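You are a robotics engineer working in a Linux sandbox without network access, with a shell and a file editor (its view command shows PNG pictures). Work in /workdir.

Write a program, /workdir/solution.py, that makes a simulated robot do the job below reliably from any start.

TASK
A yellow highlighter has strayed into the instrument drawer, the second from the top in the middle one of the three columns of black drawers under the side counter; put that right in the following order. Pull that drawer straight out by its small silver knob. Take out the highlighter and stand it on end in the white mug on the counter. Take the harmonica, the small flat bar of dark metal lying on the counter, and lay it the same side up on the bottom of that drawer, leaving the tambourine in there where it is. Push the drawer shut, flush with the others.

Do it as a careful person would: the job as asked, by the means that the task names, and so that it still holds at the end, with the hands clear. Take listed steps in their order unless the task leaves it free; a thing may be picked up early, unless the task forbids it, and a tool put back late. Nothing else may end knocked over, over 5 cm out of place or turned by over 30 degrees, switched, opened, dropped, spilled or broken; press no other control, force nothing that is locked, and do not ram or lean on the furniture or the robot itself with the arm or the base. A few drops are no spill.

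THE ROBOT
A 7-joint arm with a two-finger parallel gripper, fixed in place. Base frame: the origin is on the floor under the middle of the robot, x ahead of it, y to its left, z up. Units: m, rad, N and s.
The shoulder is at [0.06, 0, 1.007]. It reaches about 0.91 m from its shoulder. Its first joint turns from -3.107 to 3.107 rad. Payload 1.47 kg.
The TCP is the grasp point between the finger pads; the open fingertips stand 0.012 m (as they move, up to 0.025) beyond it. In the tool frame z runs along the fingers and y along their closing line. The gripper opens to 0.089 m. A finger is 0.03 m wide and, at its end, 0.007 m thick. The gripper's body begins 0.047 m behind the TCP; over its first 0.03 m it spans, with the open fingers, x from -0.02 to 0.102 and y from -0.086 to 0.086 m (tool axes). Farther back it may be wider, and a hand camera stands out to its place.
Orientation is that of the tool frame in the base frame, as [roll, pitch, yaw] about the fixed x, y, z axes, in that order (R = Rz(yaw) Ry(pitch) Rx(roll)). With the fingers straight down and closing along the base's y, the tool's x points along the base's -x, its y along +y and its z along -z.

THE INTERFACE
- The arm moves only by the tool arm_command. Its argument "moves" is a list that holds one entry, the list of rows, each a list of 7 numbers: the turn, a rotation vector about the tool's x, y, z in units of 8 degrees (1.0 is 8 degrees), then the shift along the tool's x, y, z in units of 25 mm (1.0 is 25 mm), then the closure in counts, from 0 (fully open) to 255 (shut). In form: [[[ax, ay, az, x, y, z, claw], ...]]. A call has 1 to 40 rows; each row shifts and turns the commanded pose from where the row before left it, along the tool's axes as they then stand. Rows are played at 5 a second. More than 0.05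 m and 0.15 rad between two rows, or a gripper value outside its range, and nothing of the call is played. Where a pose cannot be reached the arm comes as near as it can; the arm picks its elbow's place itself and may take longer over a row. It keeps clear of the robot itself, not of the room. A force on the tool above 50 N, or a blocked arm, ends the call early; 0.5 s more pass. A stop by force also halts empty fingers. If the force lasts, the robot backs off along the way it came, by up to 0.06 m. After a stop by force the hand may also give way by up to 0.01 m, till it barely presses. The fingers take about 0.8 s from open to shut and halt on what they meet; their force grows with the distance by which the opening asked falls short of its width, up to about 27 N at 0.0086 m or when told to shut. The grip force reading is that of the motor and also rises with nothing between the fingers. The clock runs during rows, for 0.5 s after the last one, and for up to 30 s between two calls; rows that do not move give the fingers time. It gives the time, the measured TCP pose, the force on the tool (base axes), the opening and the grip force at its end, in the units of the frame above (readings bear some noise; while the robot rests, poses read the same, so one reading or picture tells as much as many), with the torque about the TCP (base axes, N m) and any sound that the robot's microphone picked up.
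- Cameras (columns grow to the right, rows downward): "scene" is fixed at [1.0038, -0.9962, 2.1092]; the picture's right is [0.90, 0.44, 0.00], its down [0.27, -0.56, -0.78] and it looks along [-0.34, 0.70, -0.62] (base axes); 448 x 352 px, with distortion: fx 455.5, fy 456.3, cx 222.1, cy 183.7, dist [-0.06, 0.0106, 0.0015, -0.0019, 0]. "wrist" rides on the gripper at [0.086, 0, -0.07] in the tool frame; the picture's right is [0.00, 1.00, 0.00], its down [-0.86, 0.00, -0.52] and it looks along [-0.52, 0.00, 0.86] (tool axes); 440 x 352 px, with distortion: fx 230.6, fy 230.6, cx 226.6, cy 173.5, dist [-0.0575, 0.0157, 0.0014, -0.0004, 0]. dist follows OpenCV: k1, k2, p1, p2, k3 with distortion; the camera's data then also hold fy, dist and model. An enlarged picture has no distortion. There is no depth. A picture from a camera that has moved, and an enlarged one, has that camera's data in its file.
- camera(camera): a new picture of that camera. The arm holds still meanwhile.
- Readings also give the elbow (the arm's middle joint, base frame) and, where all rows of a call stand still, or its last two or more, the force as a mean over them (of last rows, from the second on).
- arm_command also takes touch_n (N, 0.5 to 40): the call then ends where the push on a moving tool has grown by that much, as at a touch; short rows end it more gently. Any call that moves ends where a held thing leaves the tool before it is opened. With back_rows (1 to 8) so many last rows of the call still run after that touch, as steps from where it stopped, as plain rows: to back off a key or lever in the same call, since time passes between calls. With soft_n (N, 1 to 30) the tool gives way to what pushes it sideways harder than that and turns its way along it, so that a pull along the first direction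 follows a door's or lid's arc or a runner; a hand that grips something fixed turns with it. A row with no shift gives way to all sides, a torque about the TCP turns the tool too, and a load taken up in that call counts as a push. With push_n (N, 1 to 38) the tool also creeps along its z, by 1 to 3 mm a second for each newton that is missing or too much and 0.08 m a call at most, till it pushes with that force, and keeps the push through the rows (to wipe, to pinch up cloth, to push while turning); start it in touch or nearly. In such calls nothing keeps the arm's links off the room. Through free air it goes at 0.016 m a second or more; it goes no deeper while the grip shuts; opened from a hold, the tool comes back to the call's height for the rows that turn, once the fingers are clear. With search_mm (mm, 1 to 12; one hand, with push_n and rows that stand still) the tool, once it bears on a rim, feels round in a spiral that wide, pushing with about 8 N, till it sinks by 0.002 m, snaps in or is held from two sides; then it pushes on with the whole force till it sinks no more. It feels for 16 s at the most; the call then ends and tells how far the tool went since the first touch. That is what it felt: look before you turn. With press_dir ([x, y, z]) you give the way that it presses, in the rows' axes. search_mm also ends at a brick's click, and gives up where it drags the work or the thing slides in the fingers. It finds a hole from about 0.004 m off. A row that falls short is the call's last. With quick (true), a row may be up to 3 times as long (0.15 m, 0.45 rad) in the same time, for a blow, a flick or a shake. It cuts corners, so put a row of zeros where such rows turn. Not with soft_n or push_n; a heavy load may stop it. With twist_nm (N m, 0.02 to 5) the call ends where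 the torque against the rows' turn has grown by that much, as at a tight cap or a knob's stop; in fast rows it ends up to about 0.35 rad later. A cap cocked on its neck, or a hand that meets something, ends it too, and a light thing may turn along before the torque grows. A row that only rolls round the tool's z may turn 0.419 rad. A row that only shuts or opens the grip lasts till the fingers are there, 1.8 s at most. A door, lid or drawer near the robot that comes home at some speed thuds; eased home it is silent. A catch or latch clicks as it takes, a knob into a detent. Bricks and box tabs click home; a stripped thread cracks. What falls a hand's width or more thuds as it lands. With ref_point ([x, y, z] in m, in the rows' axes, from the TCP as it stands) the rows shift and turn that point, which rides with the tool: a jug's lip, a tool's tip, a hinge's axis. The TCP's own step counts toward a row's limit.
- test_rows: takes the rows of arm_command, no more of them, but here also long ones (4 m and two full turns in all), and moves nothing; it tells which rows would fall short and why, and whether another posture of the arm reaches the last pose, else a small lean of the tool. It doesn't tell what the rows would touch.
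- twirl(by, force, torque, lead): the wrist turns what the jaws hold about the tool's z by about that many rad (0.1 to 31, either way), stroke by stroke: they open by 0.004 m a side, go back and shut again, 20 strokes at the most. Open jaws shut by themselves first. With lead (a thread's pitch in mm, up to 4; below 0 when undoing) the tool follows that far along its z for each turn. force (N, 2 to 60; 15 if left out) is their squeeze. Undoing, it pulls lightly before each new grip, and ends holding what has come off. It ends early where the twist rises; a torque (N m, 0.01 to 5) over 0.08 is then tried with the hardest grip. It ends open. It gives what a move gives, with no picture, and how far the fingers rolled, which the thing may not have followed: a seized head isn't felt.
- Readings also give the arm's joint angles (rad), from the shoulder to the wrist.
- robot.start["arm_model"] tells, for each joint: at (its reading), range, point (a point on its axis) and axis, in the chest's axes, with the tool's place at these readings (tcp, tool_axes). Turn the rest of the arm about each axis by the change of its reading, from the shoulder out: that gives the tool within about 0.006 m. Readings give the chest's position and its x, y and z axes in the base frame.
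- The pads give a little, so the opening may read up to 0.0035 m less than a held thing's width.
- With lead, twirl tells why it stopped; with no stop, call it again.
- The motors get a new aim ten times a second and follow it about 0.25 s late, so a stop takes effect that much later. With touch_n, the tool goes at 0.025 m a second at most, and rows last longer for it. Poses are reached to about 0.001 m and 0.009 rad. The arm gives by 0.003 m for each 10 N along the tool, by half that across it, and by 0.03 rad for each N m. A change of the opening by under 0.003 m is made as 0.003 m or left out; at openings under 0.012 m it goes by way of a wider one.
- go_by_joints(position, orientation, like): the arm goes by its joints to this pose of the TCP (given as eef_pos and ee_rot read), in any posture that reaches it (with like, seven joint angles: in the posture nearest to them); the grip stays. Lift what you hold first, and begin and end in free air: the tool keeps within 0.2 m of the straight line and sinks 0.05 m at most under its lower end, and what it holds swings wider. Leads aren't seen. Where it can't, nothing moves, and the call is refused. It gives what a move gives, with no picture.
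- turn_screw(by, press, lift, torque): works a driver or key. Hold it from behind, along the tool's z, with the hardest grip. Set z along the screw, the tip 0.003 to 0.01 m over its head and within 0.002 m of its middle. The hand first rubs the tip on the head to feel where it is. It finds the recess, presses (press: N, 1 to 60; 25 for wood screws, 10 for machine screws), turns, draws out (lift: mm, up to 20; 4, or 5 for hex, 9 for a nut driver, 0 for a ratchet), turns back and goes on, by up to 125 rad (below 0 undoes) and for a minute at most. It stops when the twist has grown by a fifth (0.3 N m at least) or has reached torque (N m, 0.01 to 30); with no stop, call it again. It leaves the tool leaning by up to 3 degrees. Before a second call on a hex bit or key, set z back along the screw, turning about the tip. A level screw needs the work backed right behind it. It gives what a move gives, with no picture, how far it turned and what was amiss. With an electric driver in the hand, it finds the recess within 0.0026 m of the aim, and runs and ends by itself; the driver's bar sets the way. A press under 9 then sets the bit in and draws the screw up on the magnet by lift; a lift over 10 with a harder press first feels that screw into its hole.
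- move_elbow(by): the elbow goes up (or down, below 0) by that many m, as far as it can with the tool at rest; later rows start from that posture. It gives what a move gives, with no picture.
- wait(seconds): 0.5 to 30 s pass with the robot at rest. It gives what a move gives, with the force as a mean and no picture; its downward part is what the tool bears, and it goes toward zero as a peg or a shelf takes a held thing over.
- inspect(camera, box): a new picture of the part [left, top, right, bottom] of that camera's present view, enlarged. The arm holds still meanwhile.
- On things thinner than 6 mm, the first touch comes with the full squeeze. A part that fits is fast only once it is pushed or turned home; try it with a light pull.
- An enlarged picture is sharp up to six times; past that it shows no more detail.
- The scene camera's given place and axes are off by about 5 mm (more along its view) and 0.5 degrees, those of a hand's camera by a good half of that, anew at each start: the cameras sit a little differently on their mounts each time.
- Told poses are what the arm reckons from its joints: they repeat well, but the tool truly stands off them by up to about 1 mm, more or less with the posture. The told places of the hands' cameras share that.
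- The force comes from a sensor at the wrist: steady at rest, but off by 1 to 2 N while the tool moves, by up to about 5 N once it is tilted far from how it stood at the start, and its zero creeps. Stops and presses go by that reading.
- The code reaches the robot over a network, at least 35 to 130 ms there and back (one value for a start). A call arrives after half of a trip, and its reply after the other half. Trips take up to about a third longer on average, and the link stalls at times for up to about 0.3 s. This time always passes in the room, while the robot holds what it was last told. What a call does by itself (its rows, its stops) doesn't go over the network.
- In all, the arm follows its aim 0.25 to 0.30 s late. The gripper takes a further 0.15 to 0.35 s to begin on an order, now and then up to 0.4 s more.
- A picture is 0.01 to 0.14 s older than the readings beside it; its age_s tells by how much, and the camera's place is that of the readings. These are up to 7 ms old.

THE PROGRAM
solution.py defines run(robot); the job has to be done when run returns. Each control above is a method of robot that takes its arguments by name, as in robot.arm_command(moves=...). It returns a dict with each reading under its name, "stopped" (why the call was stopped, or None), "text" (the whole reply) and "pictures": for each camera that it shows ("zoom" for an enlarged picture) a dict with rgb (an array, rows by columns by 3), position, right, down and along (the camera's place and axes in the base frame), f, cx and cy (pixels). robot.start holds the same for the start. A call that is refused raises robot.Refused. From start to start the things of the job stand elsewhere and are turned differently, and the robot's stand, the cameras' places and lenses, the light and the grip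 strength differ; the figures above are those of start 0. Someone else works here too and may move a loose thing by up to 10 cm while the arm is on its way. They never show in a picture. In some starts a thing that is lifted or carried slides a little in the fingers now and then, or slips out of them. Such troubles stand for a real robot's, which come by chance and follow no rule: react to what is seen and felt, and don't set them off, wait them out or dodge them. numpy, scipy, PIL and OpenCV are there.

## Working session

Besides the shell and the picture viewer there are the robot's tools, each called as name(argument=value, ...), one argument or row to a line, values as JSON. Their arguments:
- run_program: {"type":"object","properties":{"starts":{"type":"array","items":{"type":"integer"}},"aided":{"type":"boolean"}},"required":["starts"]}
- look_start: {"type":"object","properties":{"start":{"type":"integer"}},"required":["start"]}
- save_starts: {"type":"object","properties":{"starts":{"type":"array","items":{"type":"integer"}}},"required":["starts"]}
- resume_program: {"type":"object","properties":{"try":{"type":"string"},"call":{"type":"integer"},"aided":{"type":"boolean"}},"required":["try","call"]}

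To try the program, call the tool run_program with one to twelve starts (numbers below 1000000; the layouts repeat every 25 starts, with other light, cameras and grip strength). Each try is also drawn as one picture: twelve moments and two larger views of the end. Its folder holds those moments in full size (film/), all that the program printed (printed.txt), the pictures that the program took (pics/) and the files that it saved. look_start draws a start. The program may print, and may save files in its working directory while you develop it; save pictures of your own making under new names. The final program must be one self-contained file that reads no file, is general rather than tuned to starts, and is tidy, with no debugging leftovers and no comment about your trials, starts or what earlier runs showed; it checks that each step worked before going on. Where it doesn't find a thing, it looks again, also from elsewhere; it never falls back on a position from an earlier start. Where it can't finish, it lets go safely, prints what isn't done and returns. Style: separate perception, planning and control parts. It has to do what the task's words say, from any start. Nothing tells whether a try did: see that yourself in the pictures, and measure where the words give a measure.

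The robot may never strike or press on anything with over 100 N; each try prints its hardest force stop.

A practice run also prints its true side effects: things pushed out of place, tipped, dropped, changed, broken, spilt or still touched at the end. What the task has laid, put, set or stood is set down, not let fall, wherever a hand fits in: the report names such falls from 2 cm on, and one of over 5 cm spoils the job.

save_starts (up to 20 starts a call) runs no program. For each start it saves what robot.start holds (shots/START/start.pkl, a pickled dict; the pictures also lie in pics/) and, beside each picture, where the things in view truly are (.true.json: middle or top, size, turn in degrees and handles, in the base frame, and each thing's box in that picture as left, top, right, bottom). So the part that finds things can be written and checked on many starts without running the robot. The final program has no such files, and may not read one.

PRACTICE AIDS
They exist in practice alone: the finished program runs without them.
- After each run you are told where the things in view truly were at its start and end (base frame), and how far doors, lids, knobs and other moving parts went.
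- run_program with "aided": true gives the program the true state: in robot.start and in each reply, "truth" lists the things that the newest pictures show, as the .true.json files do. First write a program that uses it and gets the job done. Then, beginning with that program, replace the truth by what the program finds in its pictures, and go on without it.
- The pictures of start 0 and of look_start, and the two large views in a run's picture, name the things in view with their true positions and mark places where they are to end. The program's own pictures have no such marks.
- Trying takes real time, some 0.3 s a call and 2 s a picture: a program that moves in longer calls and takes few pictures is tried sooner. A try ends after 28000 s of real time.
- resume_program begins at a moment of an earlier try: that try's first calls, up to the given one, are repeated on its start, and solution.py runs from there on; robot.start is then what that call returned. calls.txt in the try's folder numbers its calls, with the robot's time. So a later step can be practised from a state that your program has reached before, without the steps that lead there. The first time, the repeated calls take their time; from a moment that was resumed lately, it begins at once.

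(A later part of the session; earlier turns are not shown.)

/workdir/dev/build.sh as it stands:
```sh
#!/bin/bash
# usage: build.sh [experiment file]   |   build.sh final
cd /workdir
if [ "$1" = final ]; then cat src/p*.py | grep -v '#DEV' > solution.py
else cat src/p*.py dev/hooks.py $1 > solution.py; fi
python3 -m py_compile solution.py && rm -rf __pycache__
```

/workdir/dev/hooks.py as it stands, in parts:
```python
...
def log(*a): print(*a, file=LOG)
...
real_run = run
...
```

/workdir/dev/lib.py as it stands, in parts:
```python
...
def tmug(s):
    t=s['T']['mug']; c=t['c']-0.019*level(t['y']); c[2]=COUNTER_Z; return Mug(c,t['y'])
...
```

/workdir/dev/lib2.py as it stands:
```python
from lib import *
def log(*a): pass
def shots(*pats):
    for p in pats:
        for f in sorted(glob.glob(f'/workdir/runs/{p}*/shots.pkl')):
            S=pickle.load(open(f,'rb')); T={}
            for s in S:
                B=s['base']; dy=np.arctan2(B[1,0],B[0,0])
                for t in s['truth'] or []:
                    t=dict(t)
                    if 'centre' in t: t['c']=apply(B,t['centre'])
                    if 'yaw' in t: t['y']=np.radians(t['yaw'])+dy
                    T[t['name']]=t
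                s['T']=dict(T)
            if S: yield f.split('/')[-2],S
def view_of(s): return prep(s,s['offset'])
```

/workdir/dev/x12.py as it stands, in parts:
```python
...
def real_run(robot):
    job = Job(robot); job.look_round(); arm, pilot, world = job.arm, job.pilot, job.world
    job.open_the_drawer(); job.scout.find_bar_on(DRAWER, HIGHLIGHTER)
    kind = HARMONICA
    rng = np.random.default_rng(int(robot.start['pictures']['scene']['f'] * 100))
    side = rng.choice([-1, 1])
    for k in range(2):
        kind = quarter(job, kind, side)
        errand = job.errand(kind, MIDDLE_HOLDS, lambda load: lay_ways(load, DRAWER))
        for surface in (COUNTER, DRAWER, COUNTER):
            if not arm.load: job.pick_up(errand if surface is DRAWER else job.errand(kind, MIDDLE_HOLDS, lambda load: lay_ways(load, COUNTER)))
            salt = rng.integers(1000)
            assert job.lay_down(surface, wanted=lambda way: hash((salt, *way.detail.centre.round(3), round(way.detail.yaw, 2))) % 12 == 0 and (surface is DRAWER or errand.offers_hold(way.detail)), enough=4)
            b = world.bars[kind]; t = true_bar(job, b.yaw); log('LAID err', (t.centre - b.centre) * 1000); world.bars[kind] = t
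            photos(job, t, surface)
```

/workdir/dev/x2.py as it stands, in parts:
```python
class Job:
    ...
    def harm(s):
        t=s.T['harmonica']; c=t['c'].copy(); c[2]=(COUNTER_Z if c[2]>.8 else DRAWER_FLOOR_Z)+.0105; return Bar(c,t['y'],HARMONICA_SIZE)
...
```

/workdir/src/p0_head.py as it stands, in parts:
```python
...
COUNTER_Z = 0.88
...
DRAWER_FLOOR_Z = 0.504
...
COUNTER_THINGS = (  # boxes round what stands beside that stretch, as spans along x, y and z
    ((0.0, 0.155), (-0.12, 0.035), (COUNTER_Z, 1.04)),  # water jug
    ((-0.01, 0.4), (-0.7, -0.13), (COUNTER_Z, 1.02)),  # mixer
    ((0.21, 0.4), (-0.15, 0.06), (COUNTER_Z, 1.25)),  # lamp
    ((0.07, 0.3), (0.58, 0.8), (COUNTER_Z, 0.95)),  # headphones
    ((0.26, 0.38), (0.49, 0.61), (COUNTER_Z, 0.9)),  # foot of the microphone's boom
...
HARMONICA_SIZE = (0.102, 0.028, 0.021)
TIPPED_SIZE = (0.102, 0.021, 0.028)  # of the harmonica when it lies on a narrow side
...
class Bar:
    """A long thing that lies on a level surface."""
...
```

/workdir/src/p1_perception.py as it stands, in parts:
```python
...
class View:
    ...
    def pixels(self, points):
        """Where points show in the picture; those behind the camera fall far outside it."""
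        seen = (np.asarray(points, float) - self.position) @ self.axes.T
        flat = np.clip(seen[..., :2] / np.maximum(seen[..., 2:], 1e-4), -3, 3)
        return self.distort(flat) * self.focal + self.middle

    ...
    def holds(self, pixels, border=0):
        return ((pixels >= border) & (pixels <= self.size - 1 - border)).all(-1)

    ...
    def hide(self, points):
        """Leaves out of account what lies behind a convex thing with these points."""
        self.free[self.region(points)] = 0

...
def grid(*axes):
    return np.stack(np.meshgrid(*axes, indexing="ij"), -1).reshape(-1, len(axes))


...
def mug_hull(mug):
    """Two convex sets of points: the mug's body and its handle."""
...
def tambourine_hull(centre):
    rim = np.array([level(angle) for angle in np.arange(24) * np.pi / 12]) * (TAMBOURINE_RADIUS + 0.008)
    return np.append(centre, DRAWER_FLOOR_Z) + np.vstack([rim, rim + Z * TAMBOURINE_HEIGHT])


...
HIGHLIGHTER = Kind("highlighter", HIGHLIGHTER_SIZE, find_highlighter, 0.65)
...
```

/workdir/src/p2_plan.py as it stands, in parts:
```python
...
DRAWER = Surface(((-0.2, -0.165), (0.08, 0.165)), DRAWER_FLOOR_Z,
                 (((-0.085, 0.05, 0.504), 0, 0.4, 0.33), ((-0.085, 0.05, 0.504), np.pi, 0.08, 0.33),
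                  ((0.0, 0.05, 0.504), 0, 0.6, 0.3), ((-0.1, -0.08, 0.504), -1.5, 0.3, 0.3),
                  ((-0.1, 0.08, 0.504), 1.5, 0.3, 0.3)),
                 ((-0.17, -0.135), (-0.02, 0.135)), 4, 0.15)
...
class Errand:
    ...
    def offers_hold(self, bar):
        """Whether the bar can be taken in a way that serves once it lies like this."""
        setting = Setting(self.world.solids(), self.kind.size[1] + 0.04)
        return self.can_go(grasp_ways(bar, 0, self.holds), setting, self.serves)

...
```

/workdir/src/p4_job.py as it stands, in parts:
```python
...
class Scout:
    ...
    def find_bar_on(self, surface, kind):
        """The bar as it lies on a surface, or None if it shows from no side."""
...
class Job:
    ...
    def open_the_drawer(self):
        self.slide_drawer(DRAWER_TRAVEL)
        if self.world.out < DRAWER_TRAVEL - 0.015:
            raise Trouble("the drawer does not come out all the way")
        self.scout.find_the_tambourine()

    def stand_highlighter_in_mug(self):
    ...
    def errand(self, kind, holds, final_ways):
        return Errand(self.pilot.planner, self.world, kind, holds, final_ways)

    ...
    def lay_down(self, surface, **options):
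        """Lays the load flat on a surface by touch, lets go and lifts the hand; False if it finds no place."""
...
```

run_program(
  starts=[60,61,63,64,65,67],
  aided=true,
)

```text
start 60: the program crashed; ended at 164 s after 67 calls; force stops 0; side effects: harmonica tipped; harmonica is still touched; picture: runs/026_start60/film.png
truly, at the start (base frame, m): centre second drawer middle [0.674, 0.363, 0.547], slid to 0.0 (shut 0.0, open 0.26); mug middle [0.526, 0.538, 0.927], turned -58.0 degrees; harmonica middle [0.374, 0.602, 0.89], turned -45.0 degrees; microphone channel fader middle [0.738, 0.124, 0.939], slid to -0.0 (shut 0.0, open 0.056)
truly, at the end (base frame, m): centre second drawer middle [0.491, 0.179, 0.547], slid to 0.26 (shut 0.0, open 0.26); highlighter middle [0.448, 0.264, 0.512], turned -45.0 degrees; mug middle [0.526, 0.538, 0.927], turned -58.0 degrees; harmonica middle [0.361, 0.554, 0.981], turned 5.0 degrees; corner first drawer middle [0.396, 0.642, 0.725], slid to 0.0 (shut 0.0, open 0.26); headphones middle [0.191, 0.856, 0.917], turned -25.0 degrees; water jug middle [0.655, 0.282, 1.01], turned -45.0 degrees
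truly, parts that move: centre second drawer slides from 0 (shut) to 260 (open) mm: 0 at the start, 0 to 260 on the way, 260 at the end; microphone channel fader slides from 0 (shut) to 56 (open) mm: -0 at the start, -0 to -0 on the way, -0 at the end; guitar channel fader slides from 0 (shut) to 56 (open) mm: -0 at the start, -0 to -0 on the way, -0 at the end; keys channel fader slides from 0 (shut) to 56 (open) mm: -0 at the start, -0 to -0 on the way, -0 at the end; computer channel fader slides from 0 (shut) to 56 (open) mm: -0 at the start, -0 to -0 on the way, -0 at the end; aux channel fader slides from 0 (shut) to 56 (open) mm: -0 at the start, -0 to -0 on the way, -0 at the end; effects channel fader slides from 0 (shut) to 56 (open) mm: -0 at the start, -0 to -0 on the way, -0 at the end; centre first drawer slides from 0 (shut) to 260 (open) mm: 0 at the start, 0 to 0 on the way, 0 at the end
Traceback (most recent call last):
  File "solution.py", line 2195, in run
    try: real_run(robot)
         ~~~~~~~~^^^^^^^
  File "solution.py", line 2246, in real_run
    assert job.lay_down(surface, wanted=lambda way: hash((salt, *way.detail.centre.round(3), round(way.detail.yaw, 2))) % 12 == 0 and (surface is DRAWER or errand.offers_hold(way.detail)), enough=4)
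           ~~~~~~~~~~~~^^^^^^^^^^^^^^^^^^^^^^^^^^^^^^^^^^^^^^^^^^^^^^^^^^^^^^^^^^^^^^^^^^^^^^^^^^^^^^^^^^^^^^^^^^^^^^^^^^^^^^^^^^^^^^^^^^^^^^^^^^^^^^^^^^^^^^^^^^^^^^^^^^^^^^^^^^^^^^^^^^^^^^^^^^^^^^^
AssertionError

start 61: the program crashed; ended at 130 s after 57 calls; force stops 0; side effects: harmonica tipped; harmonica is still touched; picture: runs/026_start61/film.png
truly, at the start (base frame, m): centre second drawer middle [0.683, -0.321, 0.547], slid to 0.0 (shut 0.0, open 0.26); mug middle [0.602, 0.053, 0.927], turned -176.0 degrees; harmonica middle [0.726, 0.066, 0.89], turned 116.0 degrees; lid middle [0.612, -0.366, 1.137], turned -90.0 degrees; water jug middle [0.612, -0.364, 1.01], turned -90.0 degrees; microphone channel fader middle [0.56, -0.534, 0.939], slid to -0.0 (shut 0.0, open 0.056); microphone cable middle [0.673, -0.495, 1.023]; guitar channel fader middle [0.561, -0.565, 0.939], slid to -0.0 (shut 0.0, open 0.056)
truly, at the end (base frame, m): centre second drawer middle [0.423, -0.321, 0.547], slid to 0.26 (shut 0.0, open 0.26); highlighter middle [0.453, -0.23, 0.512], turned -90.0 degrees; mug middle [0.602, 0.053, 0.927], turned -176.0 degrees; harmonica middle [0.606, -0.144, 0.972], turned 104.0 degrees; water jug middle [0.612, -0.364, 1.01], turned -90.0 degrees; red desk lamp middle [0.835, -0.412, 1.063], turned -90.0 degrees; lid middle [0.738, -0.445, 0.927], turned -90.0 degrees; centre first drawer middle [0.684, -0.321, 0.725], slid to 0.0 (shut 0.0, open 0.26); pick jar middle [0.738, -0.445, 0.905], turned -90.0 degrees; microphone cable middle [0.673, -0.495, 1.023]; corner first drawer middle [0.684, 0.074, 0.725], slid to 0.0 (shut 0.0, open 0.26); microphone channel fader middle [0.56, -0.534, 0.939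], slid to -0.0 (shut 0.0, open 0.056); microphone send knob middle [0.683, -0.529, 0.957], turned to 135.0 degrees (shut 0.0, open 270.0); microphone bass knob middle [0.714, -0.528, 0.961], turned to 135.0 degrees (shut 0.0, open 270.0); microphone treble knob middle [0.745, -0.526, 0.966], turned to 135.0 degrees (shut 0.0, open 270.0); microphone gain knob middle [0.775, -0.525, 0.97], turned to 0.0 degrees (shut 0.0, open 270.0)
truly, parts that move: centre second drawer slides from 0 (shut) to 260 (open) mm: 0 at the start, 0 to 260 on the way, 260 at the end; microphone channel fader slides from 0 (shut) to 56 (open) mm: -0 at the start, -0 to -0 on the way, -0 at the end; guitar channel fader slides from 0 (shut) to 56 (open) mm: -0 at the start, -0 to -0 on the way, -0 at the end; keys channel fader slides from 0 (shut) to 56 (open) mm: -0 at the start, -0 to -0 on the way, -0 at the end; computer channel fader slides from 0 (shut) to 56 (open) mm: -0 at the start, -0 to -0 on the way, -0 at the end; centre first drawer slides from 0 (shut) to 260 (open) mm: 0 at the start, 0 to 0 on the way, 0 at the end; aux channel fader slides from 0 (shut) to 56 (open) mm: -0 at the start, -0 to -0 on the way, -0 at the end; guitar pan knob turns from 0 (shut) to 270 (open) degrees: 135 at the start, 135 to 135 on the way, 135 at the end
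Traceback (most recent call last):
  File "solution.py", line 2195, in run
    try: real_run(robot)
         ~~~~~~~~^^^^^^^
  File "solution.py", line 2246, in real_run
    assert job.lay_down(surface, wanted=lambda way: hash((salt, *way.detail.centre.round(3), round(way.detail.yaw, 2))) % 12 == 0 and (surface is DRAWER or errand.offers_hold(way.detail)), enough=4)
           ~~~~~~~~~~~~^^^^^^^^^^^^^^^^^^^^^^^^^^^^^^^^^^^^^^^^^^^^^^^^^^^^^^^^^^^^^^^^^^^^^^^^^^^^^^^^^^^^^^^^^^^^^^^^^^^^^^^^^^^^^^^^^^^^^^^^^^^^^^^^^^^^^^^^^^^^^^^^^^^^^^^^^^^^^^^^^^^^^^^^^^^^^^^
AssertionError

start 63: the program crashed; ended at 144 s after 62 calls; force stops 0; side effects: harmonica tipped; harmonica is still touched; picture: runs/026_start63/film.png
truly, at the start (base frame, m): centre second drawer middle [0.674, 0.292, 0.547], slid to 0.0 (shut 0.0, open 0.26); mug middle [0.417, 0.466, 0.927], turned 58.0 degrees; harmonica middle [0.566, 0.504, 0.89], turned -169.0 degrees; lid middle [0.656, 0.21, 1.137], turned -45.0 degrees; water jug middle [0.655, 0.211, 1.01], turned -45.0 degrees
truly, at the end (base frame, m): centre second drawer middle [0.491, 0.108, 0.547], slid to 0.26 (shut 0.0, open 0.26); highlighter middle [0.448, 0.193, 0.512], turned -45.0 degrees; mug middle [0.417, 0.466, 0.927], turned 58.0 degrees; harmonica middle [0.494, 0.435, 0.99], turned 20.0 degrees; water jug middle [0.655, 0.211, 1.01], turned -45.0 degrees; desk lamp button middle [0.744, 0.363, 0.902], slid to -0.0 (shut 0.0, open 0.002); lid middle [0.656, 0.21, 1.137], turned -45.0 degrees; red desk lamp middle [0.847, 0.334, 1.063], turned -45.0 degrees; corner first drawer middle [0.396, 0.572, 0.725], slid to 0.0 (shut 0.0, open 0.26); lid middle [0.801, 0.243, 0.927], turned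 -45.0 degrees; centre first drawer middle [0.675, 0.292, 0.725], slid to 0.0 (shut 0.0, open 0.26); pick jar middle [0.801, 0.243, 0.905], turned -45.0 degrees; microphone cable middle [0.79, 0.162, 1.023]
truly, parts that move: centre second drawer slides from 0 (shut) to 260 (open) mm: 0 at the start, 0 to 260 on the way, 260 at the end; computer channel fader slides from 0 (shut) to 56 (open) mm: -0 at the start, -0 to -0 on the way, -0 at the end; keys channel fader slides from 0 (shut) to 56 (open) mm: -0 at the start, -0 to -0 on the way, -0 at the end; aux channel fader slides from 0 (shut) to 56 (open) mm: -0 at the start, -0 to -0 on the way, -0 at the end; guitar channel fader slides from 0 (shut) to 56 (open) mm: -0 at the start, -0 to -0 on the way, -0 at the end; effects channel fader slides from 0 (shut) to 56 (open) mm: -0 at the start, -0 to -0 on the way, -0 at the end; microphone channel fader slides from 0 (shut) to 56 (open) mm: -0 at the start, -0 to -0 on the way, -0 at the end; main fader slides from 0 (shut) to 56 (open) mm: -0 at the start, -0 to -0 on the way, -0 at the end
Traceback (most recent call last):
  File "solution.py", line 2195, in run
    try: real_run(robot)
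         ~~~~~~~~^^^^^^^
  File "solution.py", line 2246, in real_run
    assert job.lay_down(surface, wanted=lambda way: hash((salt, *way.detail.centre.round(3), round(way.detail.yaw, 2))) % 12 == 0 and (surface is DRAWER or errand.offers_hold(way.detail)), enough=4)
           ~~~~~~~~~~~~^^^^^^^^^^^^^^^^^^^^^^^^^^^^^^^^^^^^^^^^^^^^^^^^^^^^^^^^^^^^^^^^^^^^^^^^^^^^^^^^^^^^^^^^^^^^^^^^^^^^^^^^^^^^^^^^^^^^^^^^^^^^^^^^^^^^^^^^^^^^^^^^^^^^^^^^^^^^^^^^^^^^^^^^^^^^^^^
AssertionError

start 64: the program crashed; ended at 231 s after 95 calls; force stops 0; side effects: harmonica tipped; harmonica is still touched; picture: runs/026_start64/film.png
truly, at the start (base frame, m): centre second drawer middle [0.471, 0.533, 0.547], slid to 0.0 (shut 0.0, open 0.26); mug middle [0.095, 0.579, 0.927], turned -179.0 degrees; harmonica middle [0.291, 0.601, 0.89], turned -155.0 degrees; lid middle [0.516, 0.462, 1.137], turned 0.0 degrees; water jug middle [0.514, 0.462, 1.01], turned 0.0 degrees
truly, at the end (base frame, m): centre second drawer middle [0.471, 0.273, 0.547], slid to 0.26 (shut 0.0, open 0.26); highlighter middle [0.38, 0.303, 0.512], turned 0.0 degrees; mug middle [0.095, 0.579, 0.927], turned -179.0 degrees; harmonica middle [0.06, 0.499, 0.974], turned -45.0 degrees; corner first drawer middle [0.076, 0.534, 0.725], slid to 0.0 (shut 0.0, open 0.26); headphones middle [-0.22, 0.54, 0.917], turned 20.0 degrees; water jug middle [0.514, 0.462, 1.01], turned 0.0 degrees; corner second drawer middle [0.076, 0.533, 0.547], slid to 0.0 (shut 0.0, open 0.26)
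truly, parts that move: centre second drawer slides from 0 (shut) to 260 (open) mm: 0 at the start, 0 to 260 on the way, 260 at the end; microphone channel fader slides from 0 (shut) to 56 (open) mm: -0 at the start, -0 to -0 on the way, -0 at the end; guitar channel fader slides from 0 (shut) to 56 (open) mm: -0 at the start, -0 to -0 on the way, -0 at the end; keys channel fader slides from 0 (shut) to 56 (open) mm: -0 at the start, -0 to -0 on the way, -0 at the end; centre first drawer slides from 0 (shut) to 260 (open) mm: 0 at the start, 0 to 0 on the way, 0 at the end; computer channel fader slides from 0 (shut) to 56 (open) mm: -0 at the start, -0 to -0 on the way, -0 at the end; desk lamp button slides from 0 (shut) to 2 (open) mm: -0 at the start, -0 to -0 on the way, -0 at the end; corner first drawer slides from 0 (shut) to 260 (open) mm: 0 at the start, 0 to 0 on the way, 0 at the end
Traceback (most recent call last):
  File "solution.py", line 2195, in run
    try: real_run(robot)
         ~~~~~~~~^^^^^^^
  File "solution.py", line 2246, in real_run
    assert job.lay_down(surface, wanted=lambda way: hash((salt, *way.detail.centre.round(3), round(way.detail.yaw, 2))) % 12 == 0 and (surface is DRAWER or errand.offers_hold(way.detail)), enough=4)
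           ~~~~~~~~~~~~^^^^^^^^^^^^^^^^^^^^^^^^^^^^^^^^^^^^^^^^^^^^^^^^^^^^^^^^^^^^^^^^^^^^^^^^^^^^^^^^^^^^^^^^^^^^^^^^^^^^^^^^^^^^^^^^^^^^^^^^^^^^^^^^^^^^^^^^^^^^^^^^^^^^^^^^^^^^^^^^^^^^^^^^^^^^^^^
AssertionError

start 65: the program crashed; ended at 149 s after 63 calls; force stops 0; side effects: harmonica tipped; harmonica is still touched; picture: runs/026_start65/film.png
truly, at the start (base frame, m): centre second drawer middle [0.674, 0.363, 0.547], slid to 0.0 (shut 0.0, open 0.26); mug middle [0.512, 0.603, 0.927], turned -3.0 degrees; harmonica middle [0.328, 0.526, 0.89], turned 136.0 degrees; lid middle [0.656, 0.28, 1.137], turned -45.0 degrees; water jug middle [0.655, 0.282, 1.01], turned -45.0 degrees
truly, at the end (base frame, m): centre second drawer middle [0.491, 0.179, 0.547], slid to 0.26 (shut 0.0, open 0.26); highlighter middle [0.448, 0.264, 0.512], turned -45.0 degrees; mug middle [0.512, 0.603, 0.927], turned -3.0 degrees; harmonica middle [0.431, 0.48, 0.971], turned -120.0 degrees; water jug middle [0.655, 0.282, 1.01], turned -45.0 degrees; lid middle [0.656, 0.28, 1.137], turned -45.0 degrees; corner first drawer middle [0.396, 0.642, 0.725], slid to 0.0 (shut 0.0, open 0.26); red desk lamp middle [0.847, 0.405, 1.063], turned -45.0 degrees; centre first drawer middle [0.675, 0.363, 0.725], slid to 0.0 (shut 0.0, open 0.26); lid middle [0.801, 0.314, 0.927], turned -45.0 degrees; pick jar middle [0.801, 0.314, 0.905], turned -45.0 degrees; microphone cable middle [0.79, 0.232, 1.023]
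truly, parts that move: centre second drawer slides from 0 (shut) to 260 (open) mm: 0 at the start, 0 to 260 on the way, 260 at the end; microphone channel fader slides from 0 (shut) to 56 (open) mm: -0 at the start, -0 to -0 on the way, -0 at the end; guitar channel fader slides from 0 (shut) to 56 (open) mm: -0 at the start, -0 to -0 on the way, -0 at the end; keys channel fader slides from 0 (shut) to 56 (open) mm: -0 at the start, -0 to -0 on the way, -0 at the end; centre first drawer slides from 0 (shut) to 260 (open) mm: 0 at the start, 0 to 0 on the way, 0 at the end; computer channel fader slides from 0 (shut) to 56 (open) mm: -0 at the start, -0 to -0 on the way, -0 at the end; guitar pan knob turns from 0 (shut) to 270 (open) degrees: 135 at the start, 135 to 135 on the way, 135 at the end; aux channel fader slides from 0 (shut) to 56 (open) mm: -0 at the start, -0 to -0 on the way, -0 at the end
Traceback (most recent call last):
  File "solution.py", line 2195, in run
    try: real_run(robot)
         ~~~~~~~~^^^^^^^
  File "solution.py", line 2246, in real_run
    assert job.lay_down(surface, wanted=lambda way: hash((salt, *way.detail.centre.round(3), round(way.detail.yaw, 2))) % 12 == 0 and (surface is DRAWER or errand.offers_hold(way.detail)), enough=4)
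           ~~~~~~~~~~~~^^^^^^^^^^^^^^^^^^^^^^^^^^^^^^^^^^^^^^^^^^^^^^^^^^^^^^^^^^^^^^^^^^^^^^^^^^^^^^^^^^^^^^^^^^^^^^^^^^^^^^^^^^^^^^^^^^^^^^^^^^^^^^^^^^^^^^^^^^^^^^^^^^^^^^^^^^^^^^^^^^^^^^^^^^^^^^^
AssertionError

start 67: the program crashed; ended at 138 s after 56 calls; force stops 0; side effects: harmonica tipped; harmonica is still touched; picture: runs/026_start67/film.png
truly, at the start (base frame, m): centre second drawer middle [0.745, 0.292, 0.547], slid to 0.0 (shut 0.0, open 0.26); mug middle [0.621, 0.428, 0.927], turned -80.0 degrees; harmonica middle [0.434, 0.547, 0.89], turned 7.0 degrees
truly, at the end (base frame, m): centre second drawer middle [0.561, 0.108, 0.547], slid to 0.26 (shut 0.0, open 0.26); highlighter middle [0.519, 0.193, 0.512], turned -45.0 degrees; mug middle [0.621, 0.428, 0.927], turned -80.0 degrees; harmonica middle [0.495, 0.425, 0.981], turned 168.0 degrees; water jug middle [0.726, 0.211, 1.01], turned -45.0 degrees; lid middle [0.727, 0.209, 1.137], turned -45.0 degrees; red desk lamp middle [0.917, 0.334, 1.063], turned -45.0 degrees; lid middle [0.872, 0.243, 0.927], turned -45.0 degrees; pick jar middle [0.872, 0.243, 0.905], turned -45.0 degrees; headphones middle [0.262, 0.785, 0.917], turned -25.0 degrees; microphone cable middle [0.861, 0.161, 1.023]
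truly, parts that move: centre second drawer slides from 0 (shut) to 260 (open) mm: 0 at the start, 0 to 260 on the way, 260 at the end; microphone channel fader slides from 0 (shut) to 56 (open) mm: -0 at the start, -0 to -0 on the way, -0 at the end; guitar channel fader slides from 0 (shut) to 56 (open) mm: -0 at the start, -0 to -0 on the way, -0 at the end; keys channel fader slides from 0 (shut) to 56 (open) mm: -0 at the start, -0 to -0 on the way, -0 at the end; centre first drawer slides from 0 (shut) to 260 (open) mm: 0 at the start, 0 to 0 on the way, 0 at the end; computer channel fader slides from 0 (shut) to 56 (open) mm: -0 at the start, -0 to -0 on the way, -0 at the end; microphone send knob turns from 0 (shut) to 270 (open) degrees: 135 at the start, 135 to 135 on the way, 135 at the end; aux channel fader slides from 0 (shut) to 56 (open) mm: -0 at the start, -0 to -0 on the way, -0 at the end
Traceback (most recent call last):
  File "solution.py", line 2195, in run
    try: real_run(robot)
         ~~~~~~~~^^^^^^^
  File "solution.py", line 2246, in real_run
    assert job.lay_down(surface, wanted=lambda way: hash((salt, *way.detail.centre.round(3), round(way.detail.yaw, 2))) % 12 == 0 and (surface is DRAWER or errand.offers_hold(way.detail)), enough=4)
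           ~~~~~~~~~~~~^^^^^^^^^^^^^^^^^^^^^^^^^^^^^^^^^^^^^^^^^^^^^^^^^^^^^^^^^^^^^^^^^^^^^^^^^^^^^^^^^^^^^^^^^^^^^^^^^^^^^^^^^^^^^^^^^^^^^^^^^^^^^^^^^^^^^^^^^^^^^^^^^^^^^^^^^^^^^^^^^^^^^^^^^^^^^^^
AssertionError
```

```bash
cd /workdir; python3 - <<'E'
s=open('dev/hooks.py').read()
s=s.replace("""    try: real_run(robot)
    finally:""","""    try: real_run(robot)
    except Exception as e: log(traceback.format_exc()); print('CRASH', repr(e))
    finally:""")
open('dev/hooks.py','w').write(s)
E
for s in 60 61 63 64 65 67; do echo == $s; tail -7 runs/026_start$s/log.txt | cut -c1-200; done
```

```text
== 60
   t=155.6 p [0.0527 0.3672 1.0142] z [ 0.49 -0.49 -0.72] F [-0.1 -0.4  0.8] w 0.0411 0.1 q [ 1.85  0.42 -0.65  1.66 -0.59  0.98  1.57]  
   t=156.4 p [0.0515 0.3675 1.013 ] z [ 0.49 -0.49 -0.72] F [-0.4 -0.4  0.7] w 0.0411 0.0 q [ 1.85  0.41 -0.65  1.66 -0.59  0.97  1.56]  
   t=160.2 p [0.0944 0.326  0.9631] z [ 0.49 -0.5  -0.71] F [-0.4 -0.3  0.4] w 0.0411 0.0 q [ 1.72  0.54 -0.64  1.65 -0.56  0.82  1.55]  
   t=161.6 p [0.0944 0.3262 0.9631] z [ 0.49 -0.5  -0.71] F [-0.6 -0.5  0.5] w 0.0207 23.7 q [ 1.72  0.54 -0.64  1.65 -0.56  0.82  1.55]  
   t=163.6 p [0.0512 0.3678 1.0129] z [ 0.49 -0.49 -0.72] F [-0.5 -0.2  0.1] w 0.0207 24.1 q [ 1.84  0.41 -0.63  1.66 -0.6   0.99  1.57]  
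go 0 reach lay_down
cpu 24.122653426
== 61
   t=122.1 p [0.0597 0.165  0.9969] z [ 0.59  0.58 -0.56] F [-0.5  0.1  3.7] w 0.0412 0.2 q [ 0.42  0.35 -1.16  1.98  1.36  1.38  1.07]  
   t=122.9 p [0.0613 0.1658 0.998 ] z [ 0.58  0.59 -0.56] F [-0.2  0.1  3.5] w 0.0412 0.0 q [ 0.42  0.36 -1.16  1.98  1.37  1.38  1.07]  
   t=126.8 p [0.1086 0.213  0.9565] z [ 0.59  0.58 -0.56] F [-0.4  0.1  3.6] w 0.0412 0.0 q [ 0.45  0.48 -1.06  1.95  1.53  1.31  1.05]  
   t=128.2 p [0.1086 0.213  0.9565] z [ 0.58  0.59 -0.56] F [-0.4  0.   3.8] w 0.0213 24.9 q [ 0.45  0.48 -1.06  1.95  1.53  1.31  1.05]  
   t=130.2 p [0.0597 0.166  0.9969] z [ 0.58  0.58 -0.57] F [-0.4  0.4  2.8] w 0.0213 25.7 q [ 0.44  0.37 -1.19  1.97  1.37  1.39  1.06]  
go 0 reach lay_down
cpu 18.866068202
== 63
   t=135.6 p [0.1201 0.2416 1.0266] z [ 0.   -0.54 -0.84] F [ 0.2 -0.4 -0.4] w 0.0412 0.1 q [ 1.51  0.72 -0.83  1.16 -0.06  1.47  1.61]  
   t=136.5 p [0.1199 0.2415 1.0268] z [ 0.   -0.54 -0.84] F [ 0.1 -0.1  0.2] w 0.0412 0.1 q [ 1.51  0.72 -0.83  1.16 -0.06  1.47  1.61]  
   t=140.3 p [0.1196 0.1945 0.968 ] z [-0.   -0.54 -0.84] F [0.1 0.1 0.4] w 0.0412 0.1 q [ 1.52  0.72 -0.87  1.38 -0.05  1.25  1.59]  
   t=141.8 p [0.1196 0.1945 0.9683] z [ 0.   -0.54 -0.84] F [-0.1 -0.1  0.3] w 0.0208 28.0 q [ 1.52  0.72 -0.87  1.38 -0.05  1.25  1.59]  
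   t=143.8 p [0.1208 0.2412 1.0269] z [-0.01 -0.54 -0.84] F [ 0.   0.  -0.5] w 0.0208 27.6 q [ 1.5   0.74 -0.85  1.13 -0.04  1.49  1.6 ]  
go 0 reach lay_down
cpu 17.401448603
== 64
  shot 26 stage_shot_z
   t=223.2 p [0.0971 0.3959 0.9874] z [-0.14 -0.14 -0.98] F [ 0.3 -0.7 -0.1] w 0.0411 0.0 q [ 2.13  0.16 -0.57  1.8  -0.06  1.35 -0.78]  
   t=227.1 p [0.0874 0.3865 0.9082] z [-0.14 -0.14 -0.98] F [ 0.1 -0.6  0. ] w 0.0411 0.1 q [ 2.09  0.2  -0.54  1.99 -0.04  1.12 -0.79]  
   t=228.6 p [0.087  0.3863 0.9083] z [-0.14 -0.14 -0.98] F [ 0.4 -1.   0.2] w 0.0208 27.8 q [ 2.09  0.19 -0.54  2.   -0.06  1.11 -0.78]  
   t=230.7 p [0.0973 0.3954 0.9881] z [-0.14 -0.14 -0.98] F [ 0.4 -0.5 -0.8] w 0.0208 27.8 q [ 2.07  0.15 -0.51  1.8  -0.07  1.35 -0.78]  
go 0 reach lay_down
cpu 22.186341807
== 65
   t=141.0 p [0.0468 0.2401 0.998 ] z [ 0.59  0.58 -0.56] F [ 0.1 -0.   0. ] w 0.0412 0.0 q [ 1.09  0.11 -0.37  2.1   1.4   0.7  -1.87]  
   t=141.8 p [0.0444 0.2409 0.9971] z [ 0.59  0.58 -0.56] F [ 0.2 -0.1  0.1] w 0.0412 0.1 q [ 1.09  0.1  -0.37  2.11  1.4   0.7  -1.88]  
   t=145.6 p [0.0931 0.2877 0.9568] z [ 0.58  0.59 -0.57] F [ 0.1 -0.3 -0.1] w 0.0412 0.1 q [ 1.18  0.33 -0.38  1.94  1.55  0.68 -1.92]  
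   t=147.0 p [0.0933 0.2878 0.957 ] z [ 0.58  0.58 -0.57] F [0.1 0.1 0.4] w 0.0212 28.1 q [ 1.18  0.33 -0.38  1.93  1.53  0.68 -1.9 ]  
   t=149.2 p [0.045  0.2393 0.9966] z [ 0.58  0.59 -0.56] F [ 0.1 -0.  -0.7] w 0.0212 27.7 q [ 1.14  0.11 -0.42  2.1   1.4   0.72 -1.87]  
go 0 reach lay_down
cpu 25.409165159
== 67
   t=129.1 p [0.0521 0.2617 0.9981] z [ 0.49  0.5  -0.72] F [-0.   0.1 -0.1] w 0.0412 0.0 q [0.01 0.19 0.62 1.97 0.83 0.72 1.61]  
   t=129.9 p [0.0523 0.2615 0.9981] z [ 0.49  0.49 -0.72] F [ 0.  -0.3  0.1] w 0.0412 0.1 q [0.01 0.19 0.62 1.97 0.83 0.72 1.61]  
   t=134.5 p [0.0933 0.3021 0.948 ] z [ 0.49  0.49 -0.72] F [ 0.1  0.1 -0.2] w 0.0412 0.1 q [0.15 0.38 0.62 1.9  0.76 0.52 1.65]  
   t=135.7 p [0.0934 0.3022 0.9479] z [ 0.49  0.49 -0.72] F [ 0.1  0.1 -0.2] w 0.0207 28.1 q [0.15 0.38 0.62 1.9  0.76 0.52 1.65]  
   t=137.7 p [0.051  0.2616 0.998 ] z [ 0.49  0.49 -0.72] F [-0.1  0.1 -0.9] w 0.0207 27.7 q [0.02 0.18 0.61 1.97 0.83 0.72 1.61]  
go 0 reach lay_down
cpu 26.351718451
```

```bash
cd /workdir; python3 - <<'E'
s=open('dev/x12.py').read()
s=s.replace("job.open_the_drawer(); job.scout.find_bar_on(DRAWER, HIGHLIGHTER)","job.open_the_drawer(); job.stand_highlighter_in_mug()")
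s=s.replace("""            assert job.lay_down(surface, wanted=lambda way: hash((salt, *way.detail.centre.round(3), round(way.detail.yaw, 2))) % 12 == 0 and (surface is DRAWER or errand.offers_hold(way.detail)), enough=4)
""","""            ok = any(job.lay_down(surface, wanted=lambda way: hash((salt, *way.detail.centre.round(3), round(way.detail.yaw, 2))) % m == 0 and (surface is DRAWER or errand.offers_hold(way.detail)), enough=4) for m in (10, 3, 1))
            assert ok
""")
open('dev/x12.py','w').write(s)
E
dev/build.sh dev/x12.py
```

```text
(no output)
```

run_program(
  starts=[60,61,63,64,67],
  aided=true,
)

```text
start 60: the program ran to its end; ended at 645 s after 317 calls; force stops 0; side effects: harmonica tipped; picture: runs/027_start60/film.png
truly, at the start (base frame, m): centre second drawer middle [0.674, 0.363, 0.547], slid to 0.0 (shut 0.0, open 0.26); mug middle [0.526, 0.538, 0.927], turned -58.0 degrees; harmonica middle [0.374, 0.602, 0.89], turned -45.0 degrees; microphone channel fader middle [0.738, 0.124, 0.939], slid to -0.0 (shut 0.0, open 0.056)
truly, at the end (base frame, m): 
truly, parts that move: centre second drawer slides from 0 (shut) to 260 (open) mm: 0 at the start, 0 to 260 on the way, 260 at the end; microphone channel fader slides from 0 (shut) to 56 (open) mm: -0 at the start, -0 to -0 on the way, -0 at the end; guitar channel fader slides from 0 (shut) to 56 (open) mm: -0 at the start, -0 to -0 on the way, -0 at the end; keys channel fader slides from 0 (shut) to 56 (open) mm: -0 at the start, -0 to -0 on the way, -0 at the end; computer channel fader slides from 0 (shut) to 56 (open) mm: -0 at the start, -0 to -0 on the way, -0 at the end; aux channel fader slides from 0 (shut) to 56 (open) mm: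 -0 at the start, -0 to -0 on the way, -0 at the end; effects channel fader slides from 0 (shut) to 56 (open) mm: -0 at the start, -0 to -0 on the way, -0 at the end; centre first drawer slides from 0 (shut) to 260 (open) mm: 0 at the start, 0 to 0 on the way, 0 at the end

start 61: the program ran to its end; ended at 666 s after 320 calls; force stops 0; side effects: harmonica tipped; picture: runs/027_start61/film.png
truly, at the start (base frame, m): centre second drawer middle [0.683, -0.321, 0.547], slid to 0.0 (shut 0.0, open 0.26); mug middle [0.602, 0.053, 0.927], turned -176.0 degrees; harmonica middle [0.726, 0.066, 0.89], turned 116.0 degrees; lid middle [0.612, -0.366, 1.137], turned -90.0 degrees; water jug middle [0.612, -0.364, 1.01], turned -90.0 degrees; microphone channel fader middle [0.56, -0.534, 0.939], slid to -0.0 (shut 0.0, open 0.056); microphone cable middle [0.673, -0.495, 1.023]; guitar channel fader middle [0.561, -0.565, 0.939], slid to -0.0 (shut 0.0, open 0.056)
truly, at the end (base frame, m): centre second drawer middle [0.423, -0.321, 0.547], slid to 0.26 (shut 0.0, open 0.26); highlighter middle [0.621, 0.053, 0.955], turned 13.0 degrees; mug middle [0.602, 0.053, 0.927], turned -176.0 degrees; harmonica middle [0.64, -0.096, 0.89], turned -180.0 degrees; water jug middle [0.612, -0.364, 1.01], turned -90.0 degrees; desk lamp button middle [0.782, -0.32, 0.902], slid to -0.0 (shut 0.0, open 0.002); red desk lamp middle [0.835, -0.412, 1.063], turned -90.0 degrees; corner first drawer middle [0.684, 0.074, 0.725], slid to 0.0 (shut 0.0, open 0.26)
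truly, parts that move: centre second drawer slides from 0 (shut) to 260 (open) mm: 0 at the start, 0 to 260 on the way, 260 at the end; microphone channel fader slides from 0 (shut) to 56 (open) mm: -0 at the start, -0 to -0 on the way, -0 at the end; guitar channel fader slides from 0 (shut) to 56 (open) mm: -0 at the start, -0 to -0 on the way, -0 at the end; keys channel fader slides from 0 (shut) to 56 (open) mm: -0 at the start, -0 to -0 on the way, -0 at the end; computer channel fader slides from 0 (shut) to 56 (open) mm: -0 at the start, -0 to -0 on the way, -0 at the end; centre first drawer slides from 0 (shut) to 260 (open) mm: 0 at the start, 0 to 0 on the way, 0 at the end; aux channel fader slides from 0 (shut) to 56 (open) mm: -0 at the start, -0 to -0 on the way, -0 at the end; guitar pan knob turns from 0 (shut) to 270 (open) degrees: 135 at the start, 135 to 135 on the way, 135 at the end

start 63: the program ran to its end; ended at 548 s after 249 calls; force stops 0; side effects: harmonica tipped; harmonica was let fall 4 cm into its place; picture: runs/027_start63/film.png
truly, at the start (base frame, m): centre second drawer middle [0.674, 0.292, 0.547], slid to 0.0 (shut 0.0, open 0.26); mug middle [0.417, 0.466, 0.927], turned 58.0 degrees; harmonica middle [0.566, 0.504, 0.89], turned -169.0 degrees; lid middle [0.656, 0.21, 1.137], turned -45.0 degrees; water jug middle [0.655, 0.211, 1.01], turned -45.0 degrees
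truly, at the end (base frame, m): centre second drawer middle [0.491, 0.108, 0.547], slid to 0.26 (shut 0.0, open 0.26); highlighter middle [0.408, 0.454, 0.955], turned 110.0 degrees; mug middle [0.417, 0.466, 0.927], turned 58.0 degrees; harmonica middle [0.32, 0.553, 0.894], turned 83.0 degrees; corner first drawer middle [0.396, 0.572, 0.725], slid to 0.0 (shut 0.0, open 0.26); headphones middle [0.191, 0.785, 0.917], turned -25.0 degrees; corner second drawer middle [0.395, 0.571, 0.547], slid to 0.0 (shut 0.0, open 0.26)
truly, parts that move: centre second drawer slides from 0 (shut) to 260 (open) mm: 0 at the start, 0 to 260 on the way, 260 at the end; computer channel fader slides from 0 (shut) to 56 (open) mm: -0 at the start, -0 to -0 on the way, -0 at the end; keys channel fader slides from 0 (shut) to 56 (open) mm: -0 at the start, -0 to -0 on the way, -0 at the end; aux channel fader slides from 0 (shut) to 56 (open) mm: -0 at the start, -0 to -0 on the way, -0 at the end; guitar channel fader slides from 0 (shut) to 56 (open) mm: -0 at the start, -0 to -0 on the way, -0 at the end; effects channel fader slides from 0 (shut) to 56 (open) mm: -0 at the start, -0 to -0 on the way, -0 at the end; microphone channel fader slides from 0 (shut) to 56 (open) mm: -0 at the start, -0 to -0 on the way, -0 at the end; main fader slides from 0 (shut) to 56 (open) mm: -0 at the start, -0 to -0 on the way, -0 at the end
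CRASH Slip('the harmonica slipped from the fingers')

start 64: the program ran to its end; ended at 157 s after 63 calls; force stops 0; side effects: none; picture: runs/027_start64/film.png
truly, at the start (base frame, m): centre second drawer middle [0.471, 0.533, 0.547], slid to 0.0 (shut 0.0, open 0.26); mug middle [0.095, 0.579, 0.927], turned -179.0 degrees; harmonica middle [0.291, 0.601, 0.89], turned -155.0 degrees; lid middle [0.516, 0.462, 1.137], turned 0.0 degrees; water jug middle [0.514, 0.462, 1.01], turned 0.0 degrees
truly, at the end (base frame, m): centre second drawer middle [0.471, 0.273, 0.547], slid to 0.26 (shut 0.0, open 0.26); highlighter middle [0.112, 0.578, 0.955], turned 110.0 degrees; mug middle [0.095, 0.579, 0.927], turned -179.0 degrees; harmonica middle [0.274, 0.572, 0.89], turned -134.0 degrees; centre second drawer top [0.471, 0.328, 0.504], turned 0.0 degrees; highlighter cap middle [0.114, 0.578, 0.907], turned 110.0 degrees; red desk lamp middle [0.562, 0.685, 1.063], turned 0.0 degrees; water jug middle [0.514, 0.462, 1.01], turned 0.0 degrees; corner first drawer middle [0.076, 0.534, 0.725], slid to 0.0 (shut 0.0, open 0.26); centre first drawer middle [0.471, 0.534, 0.725], slid to 0.0 (shut 0.0, open 0.26); lid middle [0.516, 0.462, 1.137], turned 0.0 degrees; lid middle [0.595, 0.588, 0.927], turned 0.0 degrees; pick jar middle [0.595, 0.588, 0.905], turned 0.0 degrees; microphone cable middle [0.645, 0.523, 1.023]; microphone bass knob middle [0.678, 0.564, 0.961], turned to 135.0 degrees (shut 0.0, open 270.0); microphone send knob middle [0.679, 0.533, 0.957], turned to 135.0 degrees (shut 0.0, open 270.0)
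truly, parts that move: centre second drawer slides from 0 (shut) to 260 (open) mm: 0 at the start, 0 to 260 on the way, 260 at the end; microphone channel fader slides from 0 (shut) to 56 (open) mm: -0 at the start, -0 to -0 on the way, -0 at the end; guitar channel fader slides from 0 (shut) to 56 (open) mm: -0 at the start, -0 to -0 on the way, -0 at the end; keys channel fader slides from 0 (shut) to 56 (open) mm: -0 at the start, -0 to -0 on the way, -0 at the end; centre first drawer slides from 0 (shut) to 260 (open) mm: 0 at the start, 0 to 0 on the way, 0 at the end; computer channel fader slides from 0 (shut) to 56 (open) mm: -0 at the start, -0 to -0 on the way, -0 at the end; desk lamp button slides from 0 (shut) to 2 (open) mm: -0 at the start, -0 to -0 on the way, -0 at the end; corner first drawer slides from 0 (shut) to 260 (open) mm: 0 at the start, 0 to 0 on the way, 0 at the end
CRASH Slip('the harmonica slipped from the fingers')

start 67: the program ran to its end; ended at 668 s after 309 calls; force stops 0; side effects: harmonica tipped; picture: runs/027_start67/film.png
truly, at the start (base frame, m): centre second drawer middle [0.745, 0.292, 0.547], slid to 0.0 (shut 0.0, open 0.26); mug middle [0.621, 0.428, 0.927], turned -80.0 degrees; harmonica middle [0.434, 0.547, 0.89], turned 7.0 degrees
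truly, at the end (base frame, m): centre second drawer middle [0.561, 0.108, 0.547], slid to 0.26 (shut 0.0, open 0.26); highlighter middle [0.62, 0.445, 0.955], turned 60.0 degrees; mug middle [0.621, 0.428, 0.927], turned -80.0 degrees; harmonica middle [0.474, 0.526, 0.89], turned 180.0 degrees; lid middle [0.727, 0.209, 1.137], turned -45.0 degrees; water jug middle [0.726, 0.211, 1.01], turned -45.0 degrees; desk lamp button middle [0.815, 0.362, 0.902], slid to -0.0 (shut 0.0, open 0.002); red desk lamp middle [0.917, 0.334, 1.063], turned -45.0 degrees
truly, parts that move: centre second drawer slides from 0 (shut) to 260 (open) mm: 0 at the start, 0 to 260 on the way, 260 at the end; microphone channel fader slides from 0 (shut) to 56 (open) mm: -0 at the start, -0 to -0 on the way, -0 at the end; guitar channel fader slides from 0 (shut) to 56 (open) mm: -0 at the start, -0 to -0 on the way, -0 at the end; keys channel fader slides from 0 (shut) to 56 (open) mm: -0 at the start, -0 to -0 on the way, -0 at the end; centre first drawer slides from 0 (shut) to 260 (open) mm: 0 at the start, 0 to 0 on the way, 0 at the end; computer channel fader slides from 0 (shut) to 56 (open) mm: -0 at the start, -0 to -0 on the way, -0 at the end; microphone send knob turns from 0 (shut) to 270 (open) degrees: 135 at the start, 135 to 135 on the way, 135 at the end; aux channel fader slides from 0 (shut) to 56 (open) mm: -0 at the start, -0 to -0 on the way, -0 at the end
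```

```bash
cd /workdir; for s in 63 64; do echo == $s; grep -B7 Traceback runs/027_start$s/log.txt | cut -c1-220; done; grep -h -E "STATE|LAID" runs/027_*/log.txt | paste - - | cut -c1-120
cat > dev/t43.py <<'E'
from lib2 import *
def tbar(s):
    t=s['T']['harmonica']; c=t['c'].copy(); size=TIPPED_SIZE if 45<t['tilt']<135 else HARMONICA_SIZE
    c[2]=(COUNTER_Z if c[2]>.8 else DRAWER_FLOOR_Z)+size[2]/2; return Bar(c,t['y'],size)
def hidden(s):
    v=view_of(s); b=tbar(s)
    if b.centre[2]>.8:
        hulls=[grid(*[np.linspace(*span,4) for span in spans]) for spans in COUNTER_THINGS]+list(mug_hull(tmug(s)))
    else: hulls=[tambourine_hull(s['T']['tambourine']['c'][:2])]
    for h in hulls: v.hide(h)
    return v
if __name__=='__main__':
    D=[]
    for name,S in shots('0'):
        for i,s in enumerate(S):
            if s['load'] and s['load'][0]=='harmonica': continue
            if 'harmonica' not in [t['name'] for t in s['truth'] or []] or 'mug' not in s['T']: continue
            if s['tag'] in ('stage_shot','stage_shot_z','find_bar_on_z','find_bar_on','bar_is_there'):
                b=tbar(s); t=s['T']['harmonica']
                if abs(t['c'][2]-b.centre[2])>.003: continue
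                if b.centre[2]<.8 and 'tambourine' not in s['T']: continue
                v=view_of(s)
                if not v.holds(v.pixels(b.centre),20): continue
                s['name']=f'{name}#{i}'; s['state']=int(round(t['tilt']/90)); s['drawer']=b.centre[2]<.8
                D.append(s)
    pickle.dump(D,open('/workdir/dev/harm.pkl','wb'))
    from collections import Counter
    print(sorted(Counter((s['state'],bool(s['drawer']),s['tag'].endswith('_z')) for s in D).items()))
E
cd dev; python3 t43.py
```

```text
== 63
grasp 0 0.02 [-0.      0.      0.0154] 0.0
  shot 70 stage_shot
  shot 71 stage_shot_z
   t=538.4 p [0.0904 0.4191 0.986 ] z [-0.  0. -1.] F [-0.6 -0.3  0.5] w 0.048 0.0 q [ 0.76  0.56  0.5   1.29 -0.26  1.36  0.46]  
   t=542.5 p [0.0904 0.419  0.9062] z [-0. -0. -1.] F [-0.4 -0.1  0.4] w 0.048 0.1 q [ 0.75  0.6   0.48  1.46 -0.29  1.16  0.49]  
   t=544.6 p [0.0902 0.4192 0.9063] z [-0.  0. -1.] F [-0.4 -0.   0.8] w 0.028 27.8 q [ 0.75  0.6   0.48  1.46 -0.29  1.16  0.49]  
   t=546.6 p [0.0901 0.4197 0.9862] z [ 0.  0. -1.] F [-0.4 -0.2  0.3] w 0.0 22.3 q [ 0.76  0.55  0.49  1.3  -0.26  1.35  0.46] stopped in row 7: the held thing left the tool; the commanded pose is now the measured one 
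Traceback (most recent call last):
== 64
  shot 15 bar_is_there
bar there (array([0.08, 0.96, 0.  ]), 0) 0.23
ERR harmonica [-0.4  0.7  0.5] -0.3
   t=148.6 p [0.1949 0.2299 0.978 ] z [ 0.23 -0.52 -0.82] F [ 1.7 -2.2  1.6] w 0.0481 0.0 q [ 1.26  0.24  0.15  1.85 -0.75  0.83  1.43]  
   t=152.5 p [0.2103 0.195  0.9113] z [ 0.24 -0.51 -0.83] F [ 1.7 -2.6  1.6] w 0.0481 0.0 q [ 1.23  0.39  0.11  1.83 -0.83  0.69  1.49]  
   t=154.0 p [0.2103 0.1952 0.9111] z [ 0.24 -0.51 -0.83] F [ 2.  -2.4  1.7] w 0.0281 27.8 q [ 1.23  0.39  0.11  1.83 -0.83  0.69  1.49]  
   t=155.8 p [0.1955 0.2286 0.9722] z [ 0.24 -0.51 -0.83] F [ 1.6 -2.3  1.6] w 0.0 21.3 q [ 1.25  0.25  0.16  1.86 -0.75  0.81  1.43] stopped in row 7: the held thing left the tool; the commanded pose is now the measured
Traceback (most recent call last):
STATE [0.1074 0.3769 0.894 ] 45 90 cpu 30	LAID err [2.3783 1.95   0.    ]
STATE [-0.1099  0.0753  0.518 ] 0 90 cpu 34	LAID err [0.1455 0.3212 0.    ]
STATE [0.1052 0.389  0.894 ] 0 90 cpu 40	LAID err [ 0.2348 -1.0332  0.    ]
STATE [0.1052 0.389  0.894 ] 0 90 cpu 49	LAID err [-14.7652  13.9668   3.5   ]
STATE [-0.0944  0.1036  0.514 ] -90 180 cpu 56	LAID err [ 0.6496 -1.3659  0.    ]
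STATE [-0.0944  0.1036  0.514 ] -90 180 cpu 67	LAID err [-199.3504 -301.3659 -376.    ]
STATE [0.1212 0.1792 0.894 ] -179 90 cpu 21	LAID err [ 1.2093 -0.8454  0.    ]
STATE [-0.1249  0.1044  0.518 ] -90 90 cpu 25	LAID err [ 0.1226 -0.5604  0.    ]
STATE [0.1353 0.2721 0.894 ] -90 90 cpu 35	LAID err [0.3171 2.1383 0.    ]
STATE [0.1353 0.2721 0.894 ] 90 90 cpu 49	LAID err [15.3171 62.1383  3.5   ]
STATE [-0.0929  0.1054  0.514 ] -90 180 cpu 58	LAID err [2.1237 0.4025 0.    ]
STATE [0.1053 0.2262 0.89  ] -180 180 cpu 69	LAID err [0.2638 1.1731 0.    ]
STATE [0.0778 0.1945 0.894 ] -180 90 cpu 20	LAID err [ 2.8014 -0.451   0.    ]
STATE [-0.0493  0.0897  0.518 ] -180 90 cpu 30	LAID err [ 0.7036 -0.3231  0.    ]
STATE [0.1043 0.4195 0.894 ] 45 90 cpu 37	LAID err [-0.718  -0.5449  0.    ]
STATE [0.0901 0.4194 0.89  ] 0 180 cpu 53	LAID err [ 0.1399 -0.5694  0.    ]
STATE [0.1187 0.3759 0.894 ] 180 90 cpu 20	LAID err [-1.2859  0.9024  0.    ]
STATE [-0.0803  0.1057  0.518 ] 89 90 cpu 25	LAID err [-0.256   0.6509  0.    ]
STATE [0.0893 0.315  0.894 ] 45 90 cpu 42	LAID err [-0.7269 -0.0338  0.    ]
STATE [0.0893 0.315  0.894 ] -135 90 cpu 51	LAID err [-15.7269  -0.0338   3.5   ]
STATE [-0.124   0.0758  0.514 ] 0 180 cpu 59	LAID err [1.0294 0.7673 0.    ]
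STATE [0.1195 0.3611 0.89  ] 135 180 cpu 68	LAID err [-0.516   1.0563  0.    ]Traceback (most recent call last):
  File "/workdir/dev/t43.py", line 14, in <module>
    for name,S in shots('0'):
                  ~~~~~^^^^^
  File "/workdir/dev/lib2.py", line 8, in shots
    B=s['base']; dy=np.arctan2(B[1,0],B[0,0])
      ~^^^^^^^^
KeyError: 'base'
```

```bash
cd /workdir/dev; ls ../runs | cut -c1-3 | uniq | tr '\n' ' '; sed -i "s/for name,S in shots('0'):/for name,S in shots(*['%03d'%i for i in range(9,40)]):/" t43.py; python3 t43.py 2>&1 | tail -3
```

```text
002 003 004 005 006 007 008 009 010 011 012 014 015 016 017 018 019 020 021 022 023 024 025 026 027     if s['load'] and s['load'][0]=='harmonica': continue
       ~^^^^^^^^
KeyError: 'load'
```

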